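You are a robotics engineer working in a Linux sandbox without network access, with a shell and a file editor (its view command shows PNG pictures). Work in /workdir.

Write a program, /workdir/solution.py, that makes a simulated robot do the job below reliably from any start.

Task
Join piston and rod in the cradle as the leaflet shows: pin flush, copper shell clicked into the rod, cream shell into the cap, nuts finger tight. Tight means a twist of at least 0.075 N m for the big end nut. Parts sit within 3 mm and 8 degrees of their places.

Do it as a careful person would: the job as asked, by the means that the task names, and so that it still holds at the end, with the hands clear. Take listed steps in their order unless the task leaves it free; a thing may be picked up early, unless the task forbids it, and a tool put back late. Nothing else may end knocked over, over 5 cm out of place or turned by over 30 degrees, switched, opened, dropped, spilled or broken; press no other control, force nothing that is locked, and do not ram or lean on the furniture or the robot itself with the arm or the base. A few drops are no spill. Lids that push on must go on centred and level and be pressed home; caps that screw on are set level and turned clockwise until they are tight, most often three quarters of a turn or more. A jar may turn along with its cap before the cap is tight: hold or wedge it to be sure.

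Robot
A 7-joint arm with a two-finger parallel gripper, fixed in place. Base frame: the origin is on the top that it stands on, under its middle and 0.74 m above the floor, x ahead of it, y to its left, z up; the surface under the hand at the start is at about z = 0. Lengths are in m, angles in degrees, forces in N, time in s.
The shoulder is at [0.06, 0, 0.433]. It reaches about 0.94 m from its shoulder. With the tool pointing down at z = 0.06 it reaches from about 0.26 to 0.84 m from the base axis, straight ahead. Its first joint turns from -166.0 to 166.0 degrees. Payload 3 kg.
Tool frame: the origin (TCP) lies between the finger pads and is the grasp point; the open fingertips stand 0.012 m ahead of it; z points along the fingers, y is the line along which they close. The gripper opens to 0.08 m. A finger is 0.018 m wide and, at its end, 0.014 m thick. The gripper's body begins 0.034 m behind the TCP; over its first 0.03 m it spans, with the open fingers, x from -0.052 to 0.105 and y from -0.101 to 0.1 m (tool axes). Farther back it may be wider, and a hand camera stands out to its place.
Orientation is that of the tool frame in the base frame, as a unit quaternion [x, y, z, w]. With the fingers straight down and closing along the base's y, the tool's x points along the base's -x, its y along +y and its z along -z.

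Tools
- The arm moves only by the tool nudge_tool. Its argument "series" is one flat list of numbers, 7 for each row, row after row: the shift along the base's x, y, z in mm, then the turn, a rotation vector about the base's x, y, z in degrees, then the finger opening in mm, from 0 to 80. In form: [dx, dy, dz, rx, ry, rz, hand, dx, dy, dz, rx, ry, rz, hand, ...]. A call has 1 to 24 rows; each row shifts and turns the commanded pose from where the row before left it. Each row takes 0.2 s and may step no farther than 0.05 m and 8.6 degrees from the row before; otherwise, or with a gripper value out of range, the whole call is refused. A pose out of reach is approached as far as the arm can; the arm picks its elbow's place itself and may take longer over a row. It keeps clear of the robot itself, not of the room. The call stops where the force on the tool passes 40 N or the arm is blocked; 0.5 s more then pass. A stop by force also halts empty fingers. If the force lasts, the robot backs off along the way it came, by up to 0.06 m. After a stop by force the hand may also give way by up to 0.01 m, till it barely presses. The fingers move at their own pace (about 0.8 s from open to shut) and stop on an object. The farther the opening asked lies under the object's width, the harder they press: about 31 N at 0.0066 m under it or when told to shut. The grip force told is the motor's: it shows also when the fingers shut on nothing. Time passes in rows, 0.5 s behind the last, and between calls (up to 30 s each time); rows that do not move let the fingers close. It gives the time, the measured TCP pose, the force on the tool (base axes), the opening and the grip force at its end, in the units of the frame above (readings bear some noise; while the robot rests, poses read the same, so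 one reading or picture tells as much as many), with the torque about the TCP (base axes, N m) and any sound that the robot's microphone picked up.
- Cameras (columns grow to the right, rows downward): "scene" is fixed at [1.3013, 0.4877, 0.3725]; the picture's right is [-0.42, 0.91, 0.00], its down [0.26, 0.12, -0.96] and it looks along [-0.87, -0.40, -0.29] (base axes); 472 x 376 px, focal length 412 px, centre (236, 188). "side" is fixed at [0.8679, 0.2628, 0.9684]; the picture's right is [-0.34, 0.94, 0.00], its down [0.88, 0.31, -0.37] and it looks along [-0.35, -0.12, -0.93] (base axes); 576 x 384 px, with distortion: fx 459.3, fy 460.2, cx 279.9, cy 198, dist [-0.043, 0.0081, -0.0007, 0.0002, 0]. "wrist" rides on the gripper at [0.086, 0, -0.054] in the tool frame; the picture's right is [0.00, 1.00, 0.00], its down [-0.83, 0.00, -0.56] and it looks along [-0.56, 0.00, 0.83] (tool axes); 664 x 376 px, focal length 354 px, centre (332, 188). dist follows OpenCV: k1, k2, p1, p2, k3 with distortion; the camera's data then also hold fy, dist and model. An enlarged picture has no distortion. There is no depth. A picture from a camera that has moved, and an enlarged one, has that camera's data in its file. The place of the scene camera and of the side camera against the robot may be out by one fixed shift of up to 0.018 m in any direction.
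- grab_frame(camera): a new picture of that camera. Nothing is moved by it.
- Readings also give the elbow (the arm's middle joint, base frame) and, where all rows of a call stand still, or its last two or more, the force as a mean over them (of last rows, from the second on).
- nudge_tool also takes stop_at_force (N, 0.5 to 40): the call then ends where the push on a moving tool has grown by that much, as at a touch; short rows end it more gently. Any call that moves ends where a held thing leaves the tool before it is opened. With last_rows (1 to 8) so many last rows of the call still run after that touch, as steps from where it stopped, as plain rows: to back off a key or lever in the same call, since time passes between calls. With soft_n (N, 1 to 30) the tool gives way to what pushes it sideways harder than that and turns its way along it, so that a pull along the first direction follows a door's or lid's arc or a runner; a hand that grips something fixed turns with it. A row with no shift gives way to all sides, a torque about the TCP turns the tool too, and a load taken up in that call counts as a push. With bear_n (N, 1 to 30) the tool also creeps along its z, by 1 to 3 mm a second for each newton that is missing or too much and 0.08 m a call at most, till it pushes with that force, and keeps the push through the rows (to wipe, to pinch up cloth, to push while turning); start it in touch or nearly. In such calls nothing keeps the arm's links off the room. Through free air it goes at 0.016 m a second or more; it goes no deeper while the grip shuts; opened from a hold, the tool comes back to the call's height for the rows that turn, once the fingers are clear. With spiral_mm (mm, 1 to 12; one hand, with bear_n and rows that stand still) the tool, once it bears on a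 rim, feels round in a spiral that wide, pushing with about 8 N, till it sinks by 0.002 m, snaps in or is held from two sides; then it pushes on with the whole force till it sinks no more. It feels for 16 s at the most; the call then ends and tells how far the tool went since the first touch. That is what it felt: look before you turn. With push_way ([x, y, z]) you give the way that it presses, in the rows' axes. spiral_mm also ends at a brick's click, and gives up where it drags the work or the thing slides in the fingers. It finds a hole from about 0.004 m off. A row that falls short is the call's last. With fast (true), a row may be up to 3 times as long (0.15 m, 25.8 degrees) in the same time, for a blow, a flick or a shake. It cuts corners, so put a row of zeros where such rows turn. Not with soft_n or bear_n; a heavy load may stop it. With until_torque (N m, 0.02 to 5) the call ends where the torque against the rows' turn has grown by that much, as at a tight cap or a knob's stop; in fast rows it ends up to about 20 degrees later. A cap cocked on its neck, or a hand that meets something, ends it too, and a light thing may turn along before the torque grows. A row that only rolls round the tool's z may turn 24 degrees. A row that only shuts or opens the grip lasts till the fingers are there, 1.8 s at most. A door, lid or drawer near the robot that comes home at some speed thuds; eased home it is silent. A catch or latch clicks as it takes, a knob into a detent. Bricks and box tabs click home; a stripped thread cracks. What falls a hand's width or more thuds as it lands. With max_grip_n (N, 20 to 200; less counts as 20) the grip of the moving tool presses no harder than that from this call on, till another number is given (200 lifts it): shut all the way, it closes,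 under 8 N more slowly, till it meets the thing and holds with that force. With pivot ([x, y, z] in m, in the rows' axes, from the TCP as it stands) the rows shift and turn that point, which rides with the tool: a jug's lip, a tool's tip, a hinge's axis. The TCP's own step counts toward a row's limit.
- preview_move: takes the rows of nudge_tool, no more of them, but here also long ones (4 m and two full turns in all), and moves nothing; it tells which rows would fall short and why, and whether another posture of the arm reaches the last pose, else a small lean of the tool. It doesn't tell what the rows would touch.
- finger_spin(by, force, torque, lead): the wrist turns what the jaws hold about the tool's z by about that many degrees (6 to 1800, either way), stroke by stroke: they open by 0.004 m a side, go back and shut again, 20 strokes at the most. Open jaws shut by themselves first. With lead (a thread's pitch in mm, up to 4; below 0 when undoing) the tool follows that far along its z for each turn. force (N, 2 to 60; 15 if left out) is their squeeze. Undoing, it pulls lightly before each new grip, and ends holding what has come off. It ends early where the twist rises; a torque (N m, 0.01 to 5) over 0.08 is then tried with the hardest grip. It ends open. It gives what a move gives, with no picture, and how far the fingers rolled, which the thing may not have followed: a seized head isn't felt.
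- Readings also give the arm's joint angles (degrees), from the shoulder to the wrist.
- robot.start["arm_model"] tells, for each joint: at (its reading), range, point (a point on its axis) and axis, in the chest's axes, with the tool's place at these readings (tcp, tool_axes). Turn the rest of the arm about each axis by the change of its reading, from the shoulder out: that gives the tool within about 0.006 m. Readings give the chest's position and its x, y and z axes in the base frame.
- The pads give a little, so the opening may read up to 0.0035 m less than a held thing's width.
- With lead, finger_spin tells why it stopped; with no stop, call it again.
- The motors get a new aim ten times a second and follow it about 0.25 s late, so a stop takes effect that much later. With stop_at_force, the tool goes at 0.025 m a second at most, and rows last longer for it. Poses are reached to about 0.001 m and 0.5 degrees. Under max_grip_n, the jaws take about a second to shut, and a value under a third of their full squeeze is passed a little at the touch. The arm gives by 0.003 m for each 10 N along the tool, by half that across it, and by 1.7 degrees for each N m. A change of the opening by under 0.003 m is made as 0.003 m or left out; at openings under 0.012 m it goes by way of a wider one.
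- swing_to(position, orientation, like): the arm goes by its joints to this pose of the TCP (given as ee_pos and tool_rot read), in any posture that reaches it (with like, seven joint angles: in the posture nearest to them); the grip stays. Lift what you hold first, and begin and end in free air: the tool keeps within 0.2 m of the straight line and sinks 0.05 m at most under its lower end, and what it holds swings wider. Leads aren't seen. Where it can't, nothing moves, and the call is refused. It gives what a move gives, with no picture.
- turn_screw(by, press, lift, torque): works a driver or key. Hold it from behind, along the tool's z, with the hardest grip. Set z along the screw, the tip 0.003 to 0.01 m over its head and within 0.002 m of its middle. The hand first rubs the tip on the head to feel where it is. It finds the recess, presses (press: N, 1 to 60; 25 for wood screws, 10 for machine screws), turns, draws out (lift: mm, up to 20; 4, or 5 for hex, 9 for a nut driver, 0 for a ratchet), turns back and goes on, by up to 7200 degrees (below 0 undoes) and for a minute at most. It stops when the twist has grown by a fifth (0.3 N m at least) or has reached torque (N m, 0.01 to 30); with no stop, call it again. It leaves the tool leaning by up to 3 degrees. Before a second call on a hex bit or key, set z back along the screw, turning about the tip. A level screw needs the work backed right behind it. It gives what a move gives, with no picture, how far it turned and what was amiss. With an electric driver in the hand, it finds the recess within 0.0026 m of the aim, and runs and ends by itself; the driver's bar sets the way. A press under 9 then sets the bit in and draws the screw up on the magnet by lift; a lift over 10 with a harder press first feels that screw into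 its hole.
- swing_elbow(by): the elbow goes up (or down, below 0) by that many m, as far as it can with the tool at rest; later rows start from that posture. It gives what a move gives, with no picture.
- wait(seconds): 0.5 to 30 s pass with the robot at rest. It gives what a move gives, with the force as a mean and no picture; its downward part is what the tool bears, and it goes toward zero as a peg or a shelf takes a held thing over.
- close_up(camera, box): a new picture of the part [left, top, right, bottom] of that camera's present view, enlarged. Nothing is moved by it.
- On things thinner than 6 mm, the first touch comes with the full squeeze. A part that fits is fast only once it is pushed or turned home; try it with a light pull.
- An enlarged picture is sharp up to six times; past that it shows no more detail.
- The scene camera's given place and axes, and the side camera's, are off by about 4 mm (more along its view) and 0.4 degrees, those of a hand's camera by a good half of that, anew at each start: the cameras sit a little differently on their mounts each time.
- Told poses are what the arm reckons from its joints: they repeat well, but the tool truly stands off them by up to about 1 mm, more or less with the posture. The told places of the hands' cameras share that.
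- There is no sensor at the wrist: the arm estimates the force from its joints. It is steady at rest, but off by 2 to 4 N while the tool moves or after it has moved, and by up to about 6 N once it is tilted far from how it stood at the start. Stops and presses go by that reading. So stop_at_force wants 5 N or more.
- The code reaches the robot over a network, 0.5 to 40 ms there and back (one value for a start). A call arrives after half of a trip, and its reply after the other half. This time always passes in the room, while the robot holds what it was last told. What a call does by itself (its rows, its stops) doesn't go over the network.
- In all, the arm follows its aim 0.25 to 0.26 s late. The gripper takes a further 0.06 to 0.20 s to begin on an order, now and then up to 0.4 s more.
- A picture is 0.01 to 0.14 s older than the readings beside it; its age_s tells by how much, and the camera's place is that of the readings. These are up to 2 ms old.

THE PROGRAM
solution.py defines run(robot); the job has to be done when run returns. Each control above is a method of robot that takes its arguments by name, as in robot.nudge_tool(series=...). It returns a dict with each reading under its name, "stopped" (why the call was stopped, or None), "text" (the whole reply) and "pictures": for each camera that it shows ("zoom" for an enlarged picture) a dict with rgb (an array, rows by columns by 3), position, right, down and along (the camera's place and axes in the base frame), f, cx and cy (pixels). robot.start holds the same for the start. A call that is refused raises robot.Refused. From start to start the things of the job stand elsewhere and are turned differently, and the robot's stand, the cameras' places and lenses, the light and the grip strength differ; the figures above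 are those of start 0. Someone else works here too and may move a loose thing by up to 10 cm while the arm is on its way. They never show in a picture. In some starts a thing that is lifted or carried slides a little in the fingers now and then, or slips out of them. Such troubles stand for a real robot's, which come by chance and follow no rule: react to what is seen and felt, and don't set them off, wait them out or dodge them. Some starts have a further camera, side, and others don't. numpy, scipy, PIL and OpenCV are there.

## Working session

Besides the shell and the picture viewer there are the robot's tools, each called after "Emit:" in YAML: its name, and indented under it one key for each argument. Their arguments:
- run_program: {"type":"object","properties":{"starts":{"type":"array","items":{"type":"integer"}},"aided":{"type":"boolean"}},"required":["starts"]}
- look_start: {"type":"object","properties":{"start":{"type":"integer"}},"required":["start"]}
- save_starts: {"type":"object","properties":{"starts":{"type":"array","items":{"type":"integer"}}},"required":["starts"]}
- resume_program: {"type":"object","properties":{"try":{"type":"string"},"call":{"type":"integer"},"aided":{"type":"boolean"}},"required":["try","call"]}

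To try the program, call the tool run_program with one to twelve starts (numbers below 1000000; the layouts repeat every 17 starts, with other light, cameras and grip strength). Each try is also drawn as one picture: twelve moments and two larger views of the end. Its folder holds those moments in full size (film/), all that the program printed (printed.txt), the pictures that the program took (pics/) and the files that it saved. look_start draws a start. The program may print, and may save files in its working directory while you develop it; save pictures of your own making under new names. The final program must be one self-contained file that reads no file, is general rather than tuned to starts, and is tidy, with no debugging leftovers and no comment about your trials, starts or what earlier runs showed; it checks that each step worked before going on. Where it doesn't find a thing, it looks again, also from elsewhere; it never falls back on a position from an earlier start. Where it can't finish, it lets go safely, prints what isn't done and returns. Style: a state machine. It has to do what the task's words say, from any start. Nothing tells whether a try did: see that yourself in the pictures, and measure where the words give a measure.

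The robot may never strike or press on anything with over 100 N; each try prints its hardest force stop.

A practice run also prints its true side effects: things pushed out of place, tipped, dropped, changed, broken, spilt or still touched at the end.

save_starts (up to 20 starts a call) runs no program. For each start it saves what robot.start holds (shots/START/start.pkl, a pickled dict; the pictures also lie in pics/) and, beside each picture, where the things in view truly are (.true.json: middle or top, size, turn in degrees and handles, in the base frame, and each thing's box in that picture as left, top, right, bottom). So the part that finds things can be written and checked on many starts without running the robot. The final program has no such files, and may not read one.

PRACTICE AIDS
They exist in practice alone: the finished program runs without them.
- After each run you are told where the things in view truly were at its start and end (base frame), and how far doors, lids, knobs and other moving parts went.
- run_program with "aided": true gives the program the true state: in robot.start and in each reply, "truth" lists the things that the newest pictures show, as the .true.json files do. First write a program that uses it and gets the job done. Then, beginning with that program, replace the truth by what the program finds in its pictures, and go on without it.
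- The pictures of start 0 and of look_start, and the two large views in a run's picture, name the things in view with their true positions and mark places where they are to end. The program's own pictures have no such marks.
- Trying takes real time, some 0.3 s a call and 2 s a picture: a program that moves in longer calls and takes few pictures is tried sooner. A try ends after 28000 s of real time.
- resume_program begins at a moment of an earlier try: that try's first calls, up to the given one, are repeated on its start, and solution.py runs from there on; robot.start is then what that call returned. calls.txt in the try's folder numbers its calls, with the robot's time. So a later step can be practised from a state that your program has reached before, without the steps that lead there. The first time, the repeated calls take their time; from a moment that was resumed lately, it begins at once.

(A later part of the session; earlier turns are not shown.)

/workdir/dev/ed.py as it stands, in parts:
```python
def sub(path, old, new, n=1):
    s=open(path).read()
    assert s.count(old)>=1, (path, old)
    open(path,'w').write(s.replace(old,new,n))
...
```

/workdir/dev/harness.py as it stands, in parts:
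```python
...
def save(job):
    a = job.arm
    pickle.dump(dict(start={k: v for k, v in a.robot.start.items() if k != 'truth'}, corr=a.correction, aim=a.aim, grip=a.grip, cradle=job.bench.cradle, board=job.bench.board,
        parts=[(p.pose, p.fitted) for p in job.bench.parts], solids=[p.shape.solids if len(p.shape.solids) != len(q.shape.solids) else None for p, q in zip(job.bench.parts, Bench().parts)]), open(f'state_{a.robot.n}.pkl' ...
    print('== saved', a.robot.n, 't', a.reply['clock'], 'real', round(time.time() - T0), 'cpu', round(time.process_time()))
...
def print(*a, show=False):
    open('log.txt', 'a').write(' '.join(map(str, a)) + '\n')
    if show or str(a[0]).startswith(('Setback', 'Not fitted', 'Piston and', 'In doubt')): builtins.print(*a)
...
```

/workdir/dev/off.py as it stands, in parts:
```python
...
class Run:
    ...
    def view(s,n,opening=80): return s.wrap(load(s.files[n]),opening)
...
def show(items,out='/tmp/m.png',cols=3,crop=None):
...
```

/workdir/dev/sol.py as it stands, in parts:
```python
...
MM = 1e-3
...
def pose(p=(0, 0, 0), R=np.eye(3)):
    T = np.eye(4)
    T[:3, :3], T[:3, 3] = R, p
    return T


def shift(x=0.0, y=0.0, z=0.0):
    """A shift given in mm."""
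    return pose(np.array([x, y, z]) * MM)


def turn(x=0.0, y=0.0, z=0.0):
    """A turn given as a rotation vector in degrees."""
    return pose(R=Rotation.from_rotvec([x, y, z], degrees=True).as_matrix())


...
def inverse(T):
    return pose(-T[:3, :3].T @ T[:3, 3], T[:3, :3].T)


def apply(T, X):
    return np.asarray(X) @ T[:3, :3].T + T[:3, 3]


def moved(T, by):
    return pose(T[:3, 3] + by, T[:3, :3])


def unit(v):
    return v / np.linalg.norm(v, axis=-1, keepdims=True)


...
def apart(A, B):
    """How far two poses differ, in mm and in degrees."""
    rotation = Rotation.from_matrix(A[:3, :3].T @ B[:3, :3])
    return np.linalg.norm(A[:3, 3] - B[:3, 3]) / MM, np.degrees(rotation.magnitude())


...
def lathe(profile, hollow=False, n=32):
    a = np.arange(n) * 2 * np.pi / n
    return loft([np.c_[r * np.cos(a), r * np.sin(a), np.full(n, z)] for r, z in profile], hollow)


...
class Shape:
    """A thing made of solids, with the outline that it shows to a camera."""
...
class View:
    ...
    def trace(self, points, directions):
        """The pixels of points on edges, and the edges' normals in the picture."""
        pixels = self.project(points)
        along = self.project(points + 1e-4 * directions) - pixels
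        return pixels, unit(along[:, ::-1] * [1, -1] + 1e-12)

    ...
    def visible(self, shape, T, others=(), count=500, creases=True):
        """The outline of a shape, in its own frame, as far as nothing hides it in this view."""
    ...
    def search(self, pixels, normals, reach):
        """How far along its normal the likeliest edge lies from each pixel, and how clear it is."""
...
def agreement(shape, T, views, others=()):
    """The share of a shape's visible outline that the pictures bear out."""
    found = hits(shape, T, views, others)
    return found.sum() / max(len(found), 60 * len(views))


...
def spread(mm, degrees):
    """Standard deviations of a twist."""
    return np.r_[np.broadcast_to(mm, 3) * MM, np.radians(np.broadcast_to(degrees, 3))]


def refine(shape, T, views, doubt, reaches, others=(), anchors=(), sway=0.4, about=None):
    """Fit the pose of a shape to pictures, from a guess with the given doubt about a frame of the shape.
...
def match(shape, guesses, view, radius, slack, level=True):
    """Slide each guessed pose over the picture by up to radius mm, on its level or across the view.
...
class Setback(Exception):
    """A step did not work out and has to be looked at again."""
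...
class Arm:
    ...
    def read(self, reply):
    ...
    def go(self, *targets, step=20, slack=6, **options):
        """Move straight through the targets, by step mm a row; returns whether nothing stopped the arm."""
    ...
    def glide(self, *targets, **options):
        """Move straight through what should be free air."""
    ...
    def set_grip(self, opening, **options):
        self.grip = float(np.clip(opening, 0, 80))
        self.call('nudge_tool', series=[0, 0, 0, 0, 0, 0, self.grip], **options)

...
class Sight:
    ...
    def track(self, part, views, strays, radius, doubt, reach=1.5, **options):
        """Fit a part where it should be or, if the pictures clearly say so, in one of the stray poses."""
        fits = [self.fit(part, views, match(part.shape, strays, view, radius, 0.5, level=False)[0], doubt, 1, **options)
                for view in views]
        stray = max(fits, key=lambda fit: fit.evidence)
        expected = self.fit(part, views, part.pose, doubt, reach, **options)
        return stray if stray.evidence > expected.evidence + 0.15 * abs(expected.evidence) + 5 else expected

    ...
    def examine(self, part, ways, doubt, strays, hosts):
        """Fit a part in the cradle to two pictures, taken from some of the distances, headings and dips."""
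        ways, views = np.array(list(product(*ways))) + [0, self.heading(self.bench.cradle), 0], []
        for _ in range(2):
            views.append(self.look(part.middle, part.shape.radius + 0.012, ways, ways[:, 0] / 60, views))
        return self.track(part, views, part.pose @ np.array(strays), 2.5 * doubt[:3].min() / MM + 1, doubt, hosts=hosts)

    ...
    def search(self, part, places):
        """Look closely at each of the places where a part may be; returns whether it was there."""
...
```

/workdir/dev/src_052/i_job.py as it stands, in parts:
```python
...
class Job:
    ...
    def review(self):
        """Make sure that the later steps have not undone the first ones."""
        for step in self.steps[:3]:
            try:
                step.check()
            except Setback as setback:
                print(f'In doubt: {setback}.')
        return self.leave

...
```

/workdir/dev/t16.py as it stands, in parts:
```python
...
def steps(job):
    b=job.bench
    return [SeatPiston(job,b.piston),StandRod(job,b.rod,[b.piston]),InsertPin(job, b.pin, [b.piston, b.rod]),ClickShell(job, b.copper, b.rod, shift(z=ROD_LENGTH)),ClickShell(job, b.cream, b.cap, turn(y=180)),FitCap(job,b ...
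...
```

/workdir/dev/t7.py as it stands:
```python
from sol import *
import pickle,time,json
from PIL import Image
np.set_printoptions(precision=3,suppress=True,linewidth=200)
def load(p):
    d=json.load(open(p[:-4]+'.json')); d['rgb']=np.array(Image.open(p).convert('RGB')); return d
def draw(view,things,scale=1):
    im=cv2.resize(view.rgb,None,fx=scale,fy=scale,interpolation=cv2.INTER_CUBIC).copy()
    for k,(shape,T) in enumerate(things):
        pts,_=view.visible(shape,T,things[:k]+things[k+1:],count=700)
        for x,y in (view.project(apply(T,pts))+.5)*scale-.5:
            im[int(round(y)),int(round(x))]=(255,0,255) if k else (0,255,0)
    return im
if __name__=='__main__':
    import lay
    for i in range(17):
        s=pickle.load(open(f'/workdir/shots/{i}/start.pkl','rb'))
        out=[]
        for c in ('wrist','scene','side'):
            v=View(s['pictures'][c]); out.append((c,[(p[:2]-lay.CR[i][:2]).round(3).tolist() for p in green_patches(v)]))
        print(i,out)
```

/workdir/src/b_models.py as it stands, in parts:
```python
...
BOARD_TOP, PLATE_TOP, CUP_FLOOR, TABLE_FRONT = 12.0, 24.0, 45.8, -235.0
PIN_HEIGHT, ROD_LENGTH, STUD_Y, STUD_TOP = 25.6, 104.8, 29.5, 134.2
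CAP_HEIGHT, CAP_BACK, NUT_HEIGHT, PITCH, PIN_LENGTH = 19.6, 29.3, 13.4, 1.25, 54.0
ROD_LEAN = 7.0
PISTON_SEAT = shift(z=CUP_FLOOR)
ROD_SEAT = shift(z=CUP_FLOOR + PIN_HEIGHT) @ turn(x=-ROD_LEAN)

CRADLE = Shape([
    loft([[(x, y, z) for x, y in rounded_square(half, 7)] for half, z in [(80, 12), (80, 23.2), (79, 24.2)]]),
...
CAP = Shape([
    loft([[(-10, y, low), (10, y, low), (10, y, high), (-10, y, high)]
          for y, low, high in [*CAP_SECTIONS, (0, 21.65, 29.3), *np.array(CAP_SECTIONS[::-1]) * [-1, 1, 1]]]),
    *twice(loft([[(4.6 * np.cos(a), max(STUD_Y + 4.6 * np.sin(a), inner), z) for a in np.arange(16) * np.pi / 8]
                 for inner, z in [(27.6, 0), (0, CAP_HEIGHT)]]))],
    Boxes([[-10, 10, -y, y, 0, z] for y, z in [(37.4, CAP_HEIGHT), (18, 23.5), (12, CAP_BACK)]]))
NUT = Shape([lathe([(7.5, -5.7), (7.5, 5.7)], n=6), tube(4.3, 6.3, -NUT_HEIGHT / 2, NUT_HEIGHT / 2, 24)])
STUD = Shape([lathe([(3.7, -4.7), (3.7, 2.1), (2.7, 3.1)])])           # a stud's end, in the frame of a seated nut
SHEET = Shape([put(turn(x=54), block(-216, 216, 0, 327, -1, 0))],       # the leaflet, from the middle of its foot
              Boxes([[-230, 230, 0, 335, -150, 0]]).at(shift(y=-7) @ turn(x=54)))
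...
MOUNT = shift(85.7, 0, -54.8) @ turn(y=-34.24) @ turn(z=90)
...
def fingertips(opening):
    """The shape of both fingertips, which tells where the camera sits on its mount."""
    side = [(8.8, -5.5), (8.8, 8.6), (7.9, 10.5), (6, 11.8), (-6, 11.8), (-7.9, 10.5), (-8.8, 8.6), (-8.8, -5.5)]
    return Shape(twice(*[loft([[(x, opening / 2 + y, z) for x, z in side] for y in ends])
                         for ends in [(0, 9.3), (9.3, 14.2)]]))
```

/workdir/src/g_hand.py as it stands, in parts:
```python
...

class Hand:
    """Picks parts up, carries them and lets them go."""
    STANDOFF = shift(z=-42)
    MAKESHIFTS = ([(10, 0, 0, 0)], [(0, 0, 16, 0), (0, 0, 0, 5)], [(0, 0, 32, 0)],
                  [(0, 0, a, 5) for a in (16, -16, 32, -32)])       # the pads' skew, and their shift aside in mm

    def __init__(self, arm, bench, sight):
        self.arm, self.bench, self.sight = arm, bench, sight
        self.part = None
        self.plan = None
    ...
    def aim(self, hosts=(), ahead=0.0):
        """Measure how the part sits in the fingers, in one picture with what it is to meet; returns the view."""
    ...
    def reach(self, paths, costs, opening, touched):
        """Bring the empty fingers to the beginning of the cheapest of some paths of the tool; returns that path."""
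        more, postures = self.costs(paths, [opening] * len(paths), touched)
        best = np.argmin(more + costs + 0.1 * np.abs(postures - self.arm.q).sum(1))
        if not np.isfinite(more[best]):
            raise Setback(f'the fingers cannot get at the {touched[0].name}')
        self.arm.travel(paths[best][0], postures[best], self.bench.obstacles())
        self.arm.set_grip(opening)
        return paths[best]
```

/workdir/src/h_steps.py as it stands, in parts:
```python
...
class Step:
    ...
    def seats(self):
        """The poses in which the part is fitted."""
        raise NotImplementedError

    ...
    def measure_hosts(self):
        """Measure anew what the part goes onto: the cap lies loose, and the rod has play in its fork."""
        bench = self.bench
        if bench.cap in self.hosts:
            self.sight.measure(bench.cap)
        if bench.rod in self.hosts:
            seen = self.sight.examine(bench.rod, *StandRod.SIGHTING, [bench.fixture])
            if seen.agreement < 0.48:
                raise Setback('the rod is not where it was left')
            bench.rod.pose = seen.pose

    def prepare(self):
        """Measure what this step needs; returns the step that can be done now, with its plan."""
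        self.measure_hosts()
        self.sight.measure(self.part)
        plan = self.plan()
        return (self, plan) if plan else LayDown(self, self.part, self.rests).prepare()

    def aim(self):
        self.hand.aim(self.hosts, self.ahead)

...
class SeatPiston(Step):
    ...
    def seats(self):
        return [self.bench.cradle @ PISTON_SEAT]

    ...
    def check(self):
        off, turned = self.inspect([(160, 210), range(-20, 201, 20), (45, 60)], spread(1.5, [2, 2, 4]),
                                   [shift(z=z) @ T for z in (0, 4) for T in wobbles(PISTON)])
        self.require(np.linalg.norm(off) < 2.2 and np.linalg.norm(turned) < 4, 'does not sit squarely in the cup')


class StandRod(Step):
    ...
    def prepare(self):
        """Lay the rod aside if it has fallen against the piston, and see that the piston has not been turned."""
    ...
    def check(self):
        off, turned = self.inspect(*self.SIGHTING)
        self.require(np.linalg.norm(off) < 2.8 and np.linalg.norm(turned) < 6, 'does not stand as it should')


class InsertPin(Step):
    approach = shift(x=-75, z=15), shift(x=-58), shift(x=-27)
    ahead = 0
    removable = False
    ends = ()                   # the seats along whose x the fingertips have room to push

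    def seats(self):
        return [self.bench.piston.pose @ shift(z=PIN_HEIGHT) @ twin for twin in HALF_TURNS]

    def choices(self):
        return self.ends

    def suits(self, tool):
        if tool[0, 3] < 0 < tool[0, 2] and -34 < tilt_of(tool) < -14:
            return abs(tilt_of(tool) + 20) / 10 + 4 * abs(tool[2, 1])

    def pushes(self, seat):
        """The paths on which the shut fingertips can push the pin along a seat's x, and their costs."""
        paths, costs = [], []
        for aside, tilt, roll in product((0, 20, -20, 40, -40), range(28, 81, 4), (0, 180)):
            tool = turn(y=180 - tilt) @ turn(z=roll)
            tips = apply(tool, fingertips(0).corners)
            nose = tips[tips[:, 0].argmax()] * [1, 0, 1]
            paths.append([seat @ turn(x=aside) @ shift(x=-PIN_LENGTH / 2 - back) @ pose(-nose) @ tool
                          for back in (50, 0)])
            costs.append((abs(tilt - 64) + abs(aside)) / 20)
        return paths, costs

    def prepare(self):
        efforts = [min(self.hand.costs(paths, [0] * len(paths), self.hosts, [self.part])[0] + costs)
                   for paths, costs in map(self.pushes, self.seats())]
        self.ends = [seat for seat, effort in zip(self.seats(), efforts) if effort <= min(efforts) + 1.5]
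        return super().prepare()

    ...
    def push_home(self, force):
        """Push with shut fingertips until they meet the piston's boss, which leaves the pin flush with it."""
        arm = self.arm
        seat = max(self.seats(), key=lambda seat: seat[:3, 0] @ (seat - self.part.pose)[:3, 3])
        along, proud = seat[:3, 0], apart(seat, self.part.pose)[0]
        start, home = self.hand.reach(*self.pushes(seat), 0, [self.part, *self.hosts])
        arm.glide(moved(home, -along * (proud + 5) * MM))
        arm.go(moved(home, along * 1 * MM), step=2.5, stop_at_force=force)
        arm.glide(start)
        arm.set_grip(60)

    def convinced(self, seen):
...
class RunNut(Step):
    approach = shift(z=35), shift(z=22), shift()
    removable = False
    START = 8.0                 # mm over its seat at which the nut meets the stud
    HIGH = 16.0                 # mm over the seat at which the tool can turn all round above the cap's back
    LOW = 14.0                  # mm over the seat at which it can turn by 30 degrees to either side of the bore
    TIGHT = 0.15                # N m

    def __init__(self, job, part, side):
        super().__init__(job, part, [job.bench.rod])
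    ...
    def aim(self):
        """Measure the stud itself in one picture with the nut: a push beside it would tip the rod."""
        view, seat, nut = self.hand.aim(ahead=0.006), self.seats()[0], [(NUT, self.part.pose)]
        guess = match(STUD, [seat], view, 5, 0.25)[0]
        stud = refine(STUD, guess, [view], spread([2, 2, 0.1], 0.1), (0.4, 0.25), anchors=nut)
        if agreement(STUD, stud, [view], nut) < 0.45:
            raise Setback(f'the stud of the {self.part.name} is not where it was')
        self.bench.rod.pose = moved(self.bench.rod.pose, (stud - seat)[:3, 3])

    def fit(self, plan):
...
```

View /tmp/m.png

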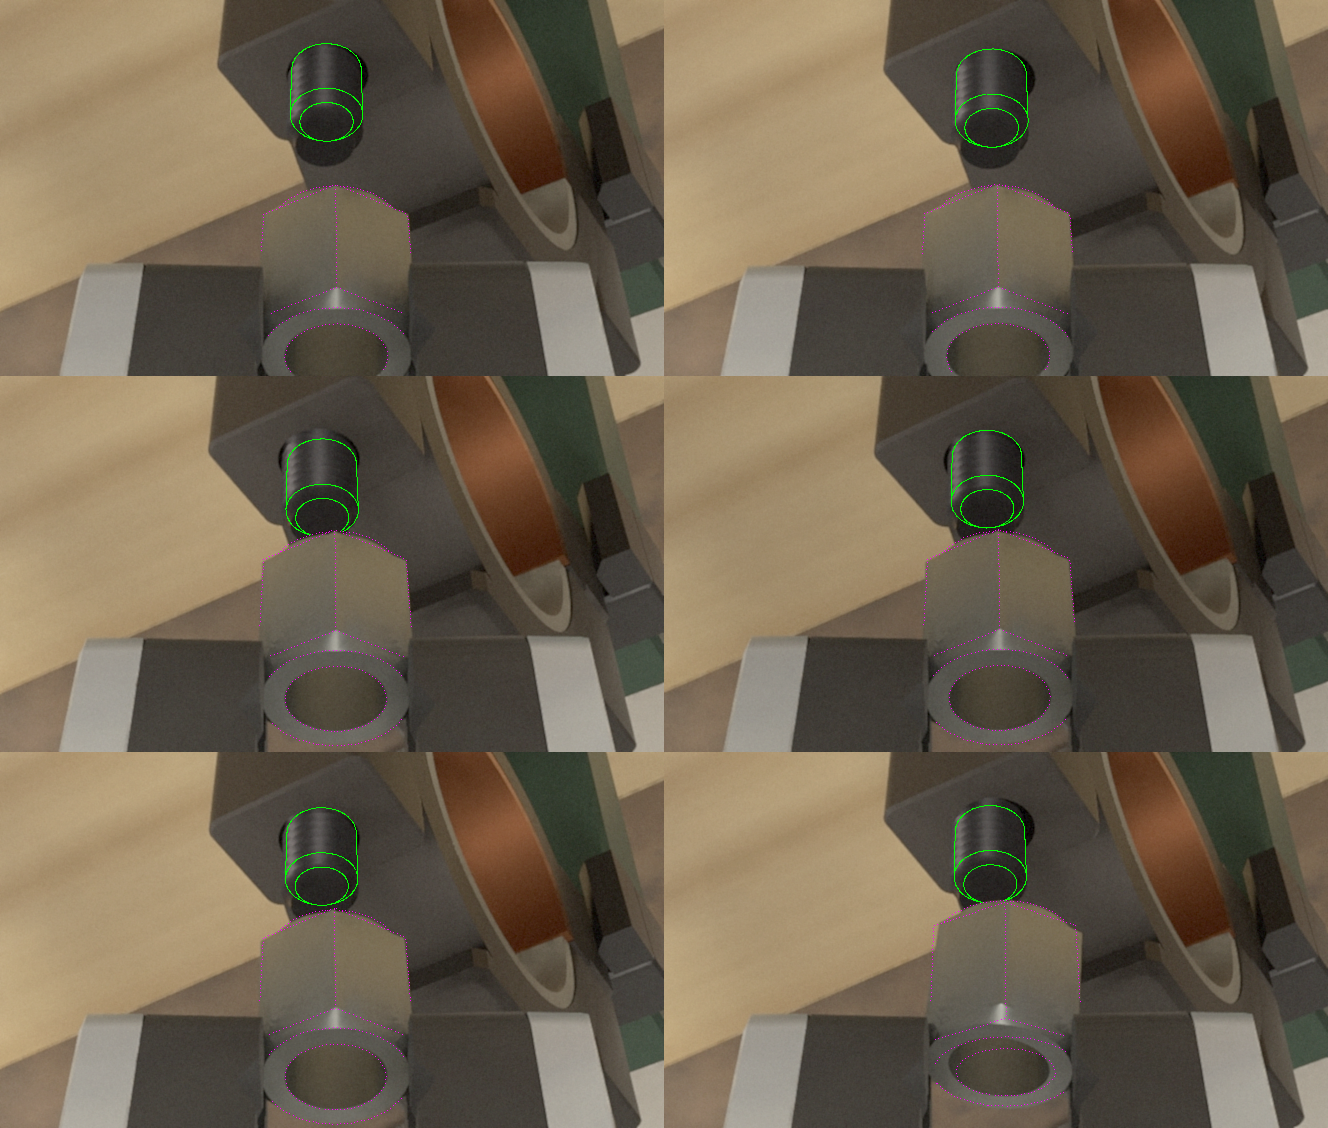

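```bash
cd /workdir/dev; cat > t_stud2.py <<'E'
from off import *
R=Run('052_start1027',607)
d='/workdir/runs/054_start1027'
calls=[int(l.split()[0]) for l in open(d+'/calls.txt') if l.split()[-1] in ('close_up','grab_frame') and int(l.split()[0])>607]
R.files=dict(zip(calls,sorted(glob.glob(d+'/pics/*.png'))))
ims=[]
for n in (644,650,657):
    v=R.view(n,12)
    a=np.uint8(np.clip(v.rgb[10:200,230:420]*2.6,0,255)); e=a.copy(); e[v.edges[10:200,230:420]]=(0,255,0)
    ims.append(cv2.resize(np.vstack([a,e]),None,fx=2.4,fy=2.4,interpolation=cv2.INTER_CUBIC)); print(v.noise)
Image.fromarray(np.hstack(ims)).save('/tmp/m.png')
E
python3 t_stud2.py
```

```text
0.01035507582128048
0.010071130469441414
0.010096561163663864
```

View /tmp/m.png

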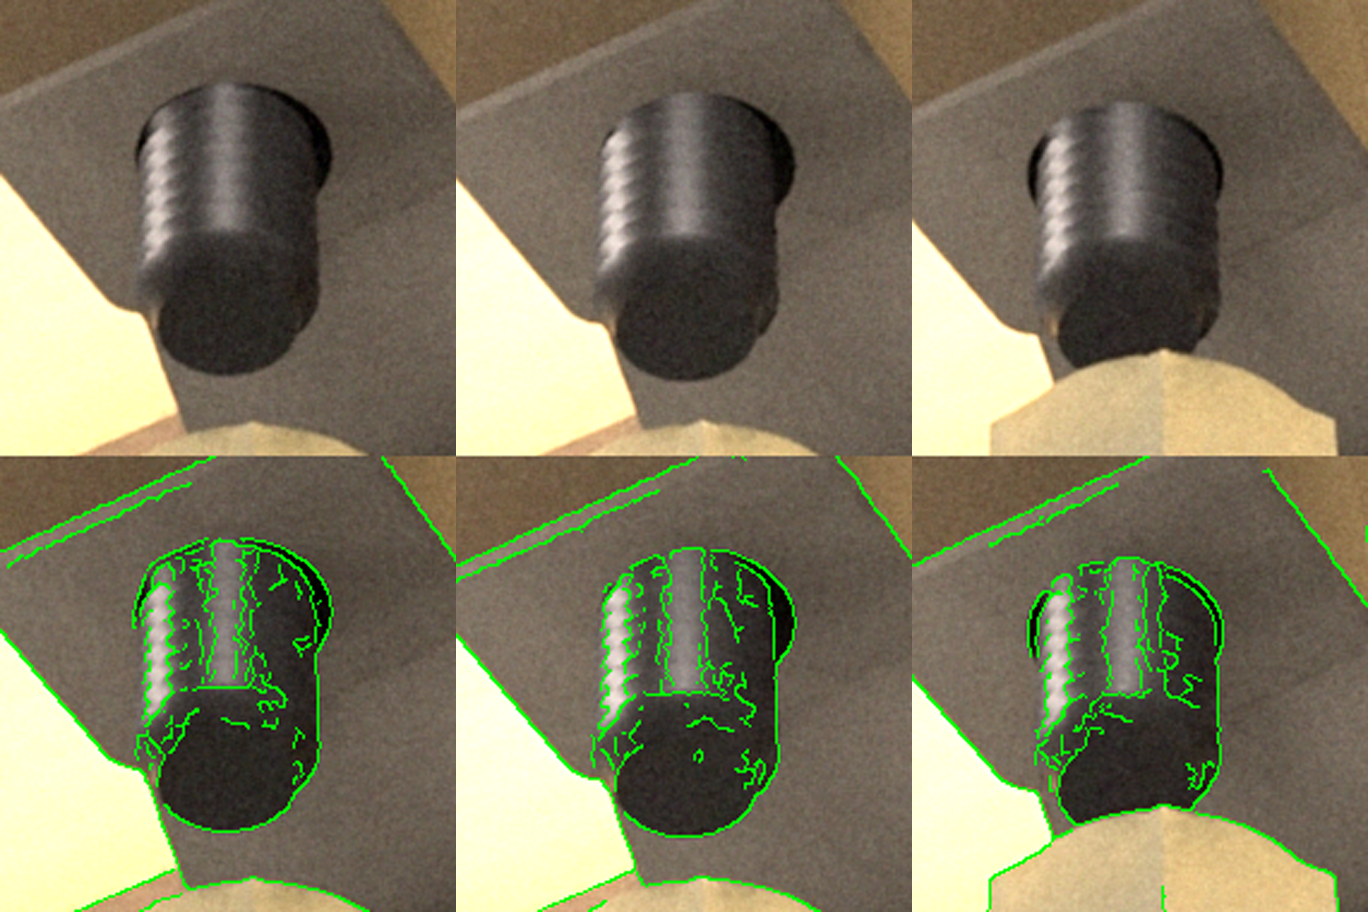

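```bash
cd /workdir/dev; cat > t_stud.py <<'E'
from off import *
R=Run('052_start1027',607)
d='/workdir/runs/054_start1027'
calls=[int(l.split()[0]) for l in open(d+'/calls.txt') if l.split()[-1] in ('close_up','grab_frame') and int(l.split()[0])>607]
R.files=dict(zip(calls,sorted(glob.glob(d+'/pics/*.png'))))
b=R.bench
base=b.rod.pose@shift(z=ROD_LENGTH); seat=base@shift(y=-STUD_Y)
items=[]; data=[]
for n in (644,650,657,664,670,684,691,697):
    v=R.view(n,12)
    tool=v.pose@inverse(MOUNT@R.st['corr'])
    nut=b.nuts[1]; nut.pose=tool@shift(z=14.3)@turn(y=180)
    grip=inverse(inverse(tool)@nut.pose); ray=unit(nut.middle-v.eye)*MM; hold=inverse(tool)@nut.pose
    strays=[moved(tool@turn(y=a)@hold,ray*k) for a in range(-21,22,3) for k in range(-6,7,3)]
    f=R.sight.track(nut,[v],strays,10,spread([1.5,.4,1.5],[.5,3,.5]),about=grip)
    anchors=[(NUT,f.pose)]
    g=match(CAP,[base],v,5,0.3)[0]
    cap=refine(CAP,g,[v],spread([1,1,.1],[.1,.1,1]),(.7,.4),anchors=anchors)
    print(n,'guess',(inverse(base)@g)[:3,3]/MM,'cap',(inverse(seat)@cap@shift(y=-STUD_Y))[:3,3]/MM,f'{agreement(CAP,cap,[v],anchors):.2f}')
    data.append((v,cap,anchors))
for r,rt,h in product((3.7,3.9),(2.7,2.9,3.1),(1,1.6,2.2)):
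    S=Shape([lathe([(r,0),(r,29.4-h),(rt,29.4)])]); out=[]
    for v,cap,anchors in data[:2]:
        T=refine(S,cap@shift(y=-STUD_Y),[v],spread([.5,.5,.1],.1),(.7,.4,.25),[(CAP,cap)],anchors)
        pts,dirs=v.visible(S,T,[(CAP,cap),*anchors],2000,creases=False); px,nm=v.trace(apply(T,pts),dirs@T[:3,:3].T); o,c=v.search(px,nm,4)
        out+=[*(inverse(cap@shift(y=-STUD_Y))@T)[:2,3]/MM,agreement(S,T,[v],[(CAP,cap),*anchors]),(c*np.exp(-o**2/2)).mean()]
    print(r,rt,h,np.array(out))
S=Shape([lathe([(3.8,0),(3.8,27.6),(2.9,29.4)])])
for v,cap,anchors in data[:6]:
    T=refine(S,cap@shift(y=-STUD_Y),[v],spread([.5,.5,.1],.1),(.7,.4,.25),[(CAP,cap)],anchors)
    print((inverse(cap@shift(y=-STUD_Y))@T)[:2,3]/MM)
    items.append((v,[(S,T),(CAP,cap),*anchors]))
show(items,cols=2)
E
python3 t_stud.py
```

```text
644 guess [ 0.36 -0.9  -0.11] cap [ 0.29 -0.59 -0.12] 0.66
650 guess [ 0.87 -0.44 -0.06] cap [ 0.64 -0.27 -0.06] 0.64
657 guess [1.76 0.17 0.02] cap [ 1.4  -0.06  0.01] 0.65
664 guess [1.93 1.53 0.19] cap [1.69 1.3  0.18] 0.59
670 guess [1.78 1.25 0.15] cap [1.59 1.22 0.15] 0.67
684 guess [0.59 0.06 0.01] cap [0.49 0.01 0.  ] 0.64
691 guess [0.37 0.17 0.02] cap [ 0.24 -0.06  0.02] 0.63
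697 guess [0.52 0.45 0.06] cap [0.45 0.21 0.05] 0.63
3.7 2.7 1 [ 0.13  0.2   0.57  0.44  0.22 -0.11  0.58  0.47]
3.7 2.7 1.6 [0.1  0.12 0.55 0.39 0.44 0.36 0.57 0.45]
3.7 2.7 2.2 [0.06 0.05 0.55 0.38 0.56 0.61 0.65 0.5 ]
3.7 2.9 1 [ 0.15  0.23  0.59  0.44  0.22 -0.1   0.59  0.47]
3.7 2.9 1.6 [0.16 0.24 0.61 0.38 0.44 0.33 0.69 0.5 ]
3.7 2.9 2.2 [0.09 0.09 0.55 0.37 0.52 0.46 0.75 0.51]
3.7 3.1 1 [0.21 0.36 0.64 0.46 0.4  0.18 0.78 0.46]
3.7 3.1 1.6 [0.23 0.4  0.65 0.42 0.44 0.3  0.78 0.53]
3.7 3.1 2.2 [0.22 0.38 0.67 0.39 0.45 0.33 0.79 0.51]
3.9 2.7 1 [0.37 0.31 0.59 0.42 0.41 0.02 0.6  0.37]
3.9 2.7 1.6 [0.24 0.22 0.58 0.31 0.37 0.12 0.57 0.32]
3.9 2.7 2.2 [0.2  0.17 0.57 0.28 0.5  0.45 0.64 0.35]
3.9 2.9 1 [0.41 0.4  0.64 0.41 0.42 0.05 0.67 0.36]
3.9 2.9 1.6 [0.31 0.37 0.64 0.31 0.5  0.25 0.75 0.37]
3.9 2.9 2.2 [0.24 0.33 0.6  0.26 0.57 0.44 0.77 0.47]
3.9 3.1 1 [0.4  0.42 0.67 0.39 0.4  0.07 0.76 0.34]
3.9 3.1 1.6 [0.34 0.47 0.66 0.35 0.52 0.27 0.86 0.47]
3.9 3.1 2.2 [0.27 0.47 0.66 0.31 0.5  0.34 0.8  0.46]
[0.24 0.31]
[0.57 0.42]
[-0.11  0.22]
[ 0.16 -0.25]
[ 0.16 -0.24]
[0.5  0.07]
```

View /tmp/m.png

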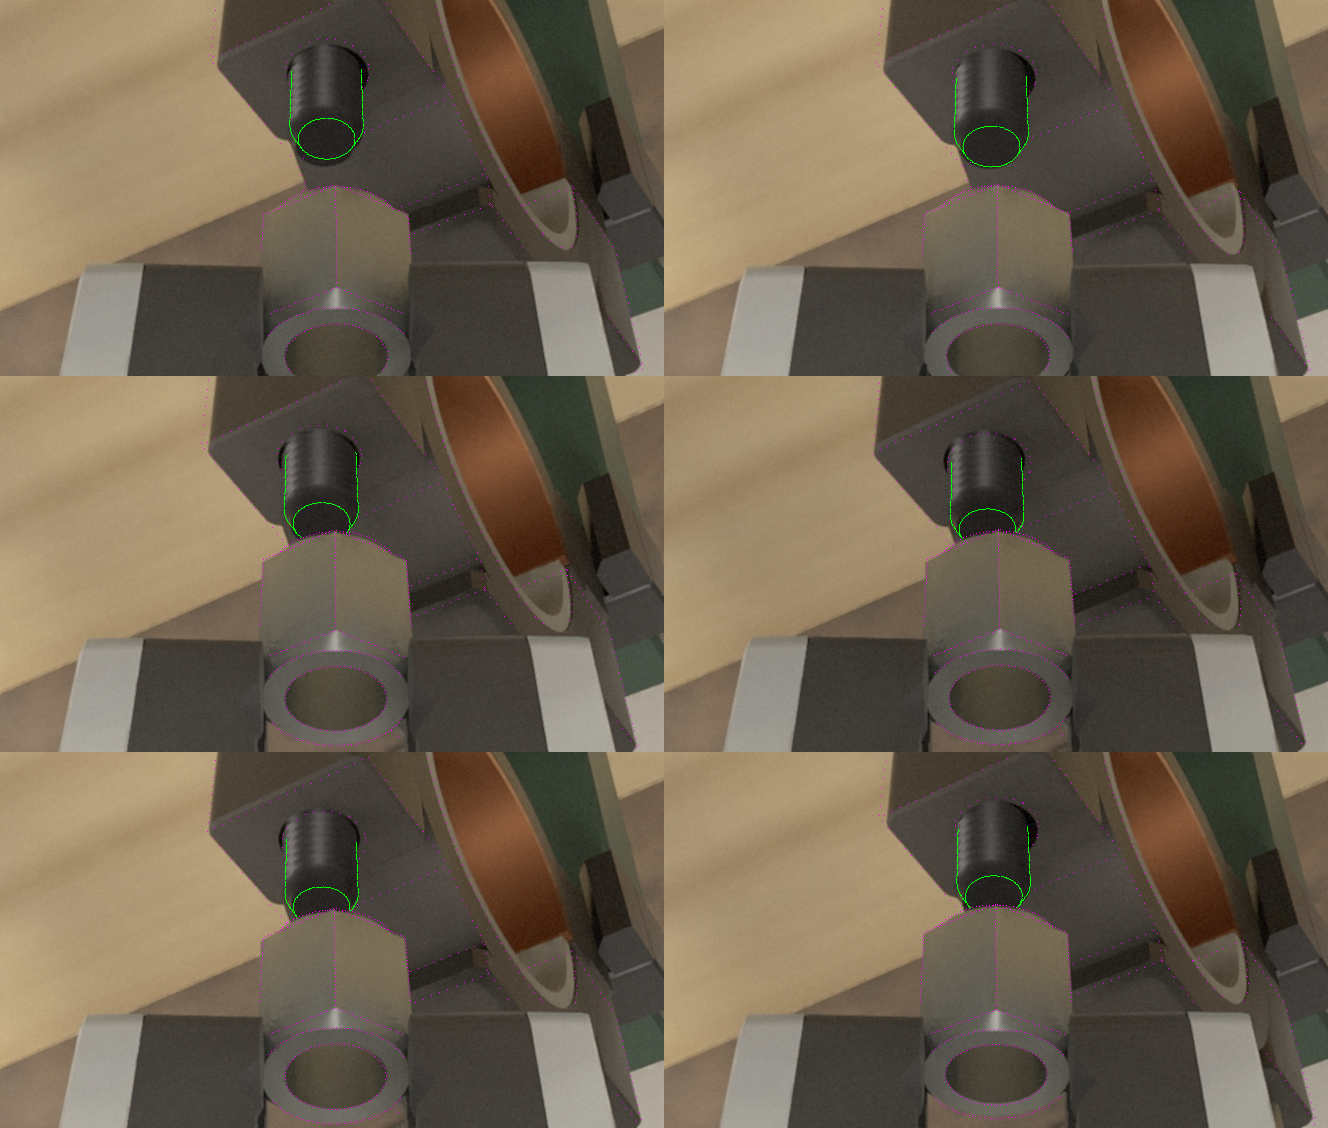

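```bash
cd /workdir/dev; cat > /tmp/e.py <<'E'
import sys; sys.path.insert(0,'/workdir/dev')
from ed import sub, between
S='/workdir/src/'
sub(S+'b_models.py', "STUD = Shape([lathe([(3.7, -4.7), (3.7, 2.1), (2.7, 3.1)])])           # a stud's end, in the frame of a seated nut\n",
 "STUD = Shape([lathe([(3.7, 10), (3.7, 27.6), (3.15, 29.1), (2.9, 29.35), (2.5, 29.4)])])      # from the cap's foot up\n")
sub(S+'b_models.py', "ROD_SEAT = shift(z=CUP_FLOOR + PIN_HEIGHT) @ turn(x=-ROD_LEAN)\n",
 "ROD_SEAT = shift(z=CUP_FLOOR + PIN_HEIGHT) @ turn(x=-ROD_LEAN)\nROD_BOSS = shift(y=-36.5, z=96) @ turn(z=90)    # where a push along x leans the rod into its fork\n")
sub(S+'h_steps.py', '''        view, seat, nut = self.hand.aim(ahead=0.006), self.seats()[0], [(NUT, self.part.pose)]
        guess = match(STUD, [seat], view, 5, 0.25)[0]
        stud = refine(STUD, guess, [view], spread([2, 2, 0.1], 0.1), (0.4, 0.25), anchors=nut)
        if agreement(STUD, stud, [view], nut) < 0.45:
            raise Setback(f'the stud of the {self.part.name} is not where it was')
        self.bench.rod.pose = moved(self.bench.rod.pose, (stud - seat)[:3, 3])
''', '''        view, rod, nut = self.hand.aim(ahead=0.008), self.bench.rod, [(NUT, self.part.pose)]
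        cap, aside = match(CAP, [rod.pose @ shift(z=ROD_LENGTH)], view, 5, 0.3)[0], shift(y=self.side * STUD_Y)
        stud = refine(STUD, cap @ aside, [view], spread([1, 1, 0.1], 0.1), (1.5, 1, 0.7, 0.4), [(CAP, cap)], nut)
        if agreement(STUD, stud, [view], [(CAP, cap), *nut]) < 0.45:
            raise Setback(f'the stud of the {self.part.name} is not where it was')
        rod.pose = moved(rod.pose, (stud - rod.pose @ shift(z=ROD_LENGTH) @ aside)[:3, 3])
''')
sub(S+'h_steps.py', "shift(z=35), shift(z=22), shift()", "shift(z=35), shift(z=24), shift()")
sub(S+'h_steps.py', '''        if bench.rod in self.hosts:
            seen = self.sight.examine(bench.rod, *StandRod.SIGHTING, [bench.fixture])
            if seen.agreement < 0.48:
                raise Setback('the rod is not where it was left')
            bench.rod.pose = seen.pose
''', '''        if bench.rod in self.hosts:
            self.measure_rod()

    def measure_rod(self):
        """Measure the standing rod, and lean it back into its fork if it has caught on a prong."""
        bench, boss = self.bench, self.bench.cradle @ ROD_SEAT @ ROD_BOSS
        for pushes_left in (2, 1, 0):
            seen = self.sight.examine(bench.rod, *StandRod.SIGHTING, [bench.fixture])
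            if seen.agreement < 0.48:
                raise Setback('the rod is not where it was left')
            bench.rod.pose, proud = seen.pose, apart(boss, seen.pose @ ROD_BOSS)[0]
            if proud < 4 or not pushes_left:
                return
            self.hand.shove(boss, proud, 10 - 2 * pushes_left, [bench.rod])
''')
a=open(S+'h_steps.py').read()
i=a.index("    def pushes(self, seat):"); j=a.index("    def prepare(self):\n        efforts")
a=a[:i]+a[j:]
open(S+'h_steps.py','w').write(a)
sub(S+'h_steps.py', "for paths, costs in map(self.pushes, self.seats())]", "for paths, costs in (pushes(seat @ self.END) for seat in self.seats())]")
sub(S+'h_steps.py', '''        arm = self.arm
        seat = max(self.seats(), key=lambda seat: seat[:3, 0] @ (seat - self.part.pose)[:3, 3])
        along, proud = seat[:3, 0], apart(seat, self.part.pose)[0]
        start, home = self.hand.reach(*self.pushes(seat), 0, [self.part, *self.hosts])
        arm.glide(moved(home, -along * (proud + 5) * MM))
        arm.go(moved(home, along * 1 * MM), step=2.5, stop_at_force=force)
        arm.glide(start)
        arm.set_grip(60)
''', '''        seat = max(self.seats(), key=lambda seat: seat[:3, 0] @ (seat - self.part.pose)[:3, 3])
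        self.hand.shove(seat @ self.END, apart(seat, self.part.pose)[0], force, [self.part, *self.hosts])
''')
sub(S+'h_steps.py', '''    ends = ()                   # the seats along whose x the fingertips have room to push
''', '''    ends = ()                   # the seats along whose x the fingertips have room to push
    END = shift(x=-PIN_LENGTH / 2)
''')
sub(S+'g_hand.py', '''class Hand:
''', '''def pushes(face):
    """The paths on which the shut fingertips can push along a frame's x up to its origin, and their costs."""
    paths, costs = [], []
    for aside, tilt, roll in product((0, 20, -20, 40, -40), range(28, 81, 4), (0, 180)):
        tool = turn(y=180 - tilt) @ turn(z=roll)
        tips = apply(tool, fingertips(0).corners)
        nose = tips[tips[:, 0].argmax()] * [1, 0, 1]
        paths.append([face @ turn(x=aside) @ shift(x=-back) @ pose(-nose) @ tool for back in (50, 0)])
        costs.append((abs(tilt - 64) + abs(aside)) / 20)
    return paths, costs


class Hand:
''')
sub(S+'g_hand.py', '''        self.arm.set_grip(opening)
        return paths[best]
''', '''        self.arm.set_grip(opening)
        return paths[best]

    def shove(self, face, proud, force, touched):
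        """Push a thing that stands some mm proud of a frame along the frame's x, with the shut fingertips."""
        arm, along = self.arm, face[:3, 0] * MM
        start, home = self.reach(*pushes(face), 0, touched)
        arm.glide(moved(home, -along * (proud + 5)))
        arm.go(moved(home, along), step=2.5, stop_at_force=force)
        arm.glide(start)
        arm.set_grip(60)
''')
sub(S+'i_job.py', '''        for step in self.steps[:3]:
            try:
                step.check()
''', '''        for check in [self.task.measure_rod, *(step.check for step in self.steps[:3])]:
            try:
                check()
''')
E
python3 /tmp/e.py; cd ..; ./build.sh dev/harness.py; cd dev; python3 - <<'E'
s=open('t_stud.py').read()
s=s[:s.index("    cap=refine(CAP")]+'''    cap=g
    T=refine(STUD,cap@shift(y=-STUD_Y),[v],spread([1,1,.1],.1),(1.5,1,.7,.4),[(CAP,cap)],anchors)
    g2=match(CAP,[base@shift(y=-14)],v,5,0.3)[0]
    F=refine(STUD,g2@shift(y=-STUD_Y),[v],spread([1,1,.1],.1),(1.5,1,.7,.4),[(CAP,g2)],anchors)
    print(n,(inverse(base)@g)[:3,3]/MM,(inverse(seat)@T)[:3,3]/MM,f'{agreement(STUD,T,[v],[(CAP,cap),*anchors]):.2f} cap {agreement(CAP,cap,[v],anchors):.2f} false {agreement(STUD,F,[v],[(CAP,g2),*anchors]):.2f} {agreement(CAP,g2,[v],anchors):.2f}')
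    items.append((v,[(STUD,T),(CAP,cap),*anchors]))
show(items[:4],cols=2)
'''
open('t_stud.py','w').write(s)
E
python3 t_stud.py; grep -n "pushes" ../dev/*.py | grep -v "^../dev/sol\|final_" | head
```

```text
644 [ 0.36 -0.9  -0.11] [ 1.19  0.64 -0.09] 0.82 cap 0.57 false 0.19 0.27
650 [ 0.87 -0.44 -0.06] [ 1.45  0.4  -0.04] 0.81 cap 0.63 false 0.10 0.26
657 [1.76 0.17 0.02] [1.4  0.36 0.02] 0.78 cap 0.61 false 0.07 0.33
664 [1.93 1.53 0.19] [1.64 0.71 0.19] 0.68 cap 0.52 false 0.23 0.25
670 [1.78 1.25 0.15] [1.56 0.69 0.15] 0.71 cap 0.64 false 0.17 0.26
684 [0.59 0.06 0.01] [1.05 0.2  0.02] 0.65 cap 0.66 false 0.19 0.24
691 [0.37 0.17 0.02] [0.93 0.23 0.03] 0.66 cap 0.66 false 0.21 0.19
697 [0.52 0.45 0.06] [1.16 0.56 0.07] 0.68 cap 0.66 false 0.27 0.27
../dev/t_nutstat.py:9:            seg=L[j:i]; pushes=[float(x.split()[3]) for x in seg if x.startswith("push")] or [-1]
../dev/t_nutstat.py:16:            rows.append((name,seg[0].split()[2],pushes,stops,at,rolled,strokes,nxt,F,re.sub(r'.*\] (0\.\d\d)',r'\1',tr,count=1)))
../dev/t_piv.py:13:            pushes=[m for m in seg if m.startswith('push')]
../dev/t_piv.py:15:            if len(rot)>1 and max(np.linalg.norm(r) for r in rot[1:3])>5 or len(pushes)>4:
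../dev/t_piv.py:16:                print(name,l[5:26],'rot',[round(float(np.linalg.norm(r)),1) for r in rot[1:4]],'pushes',len(pushes),[m for m in seg if m.startswith('Setback')])
```

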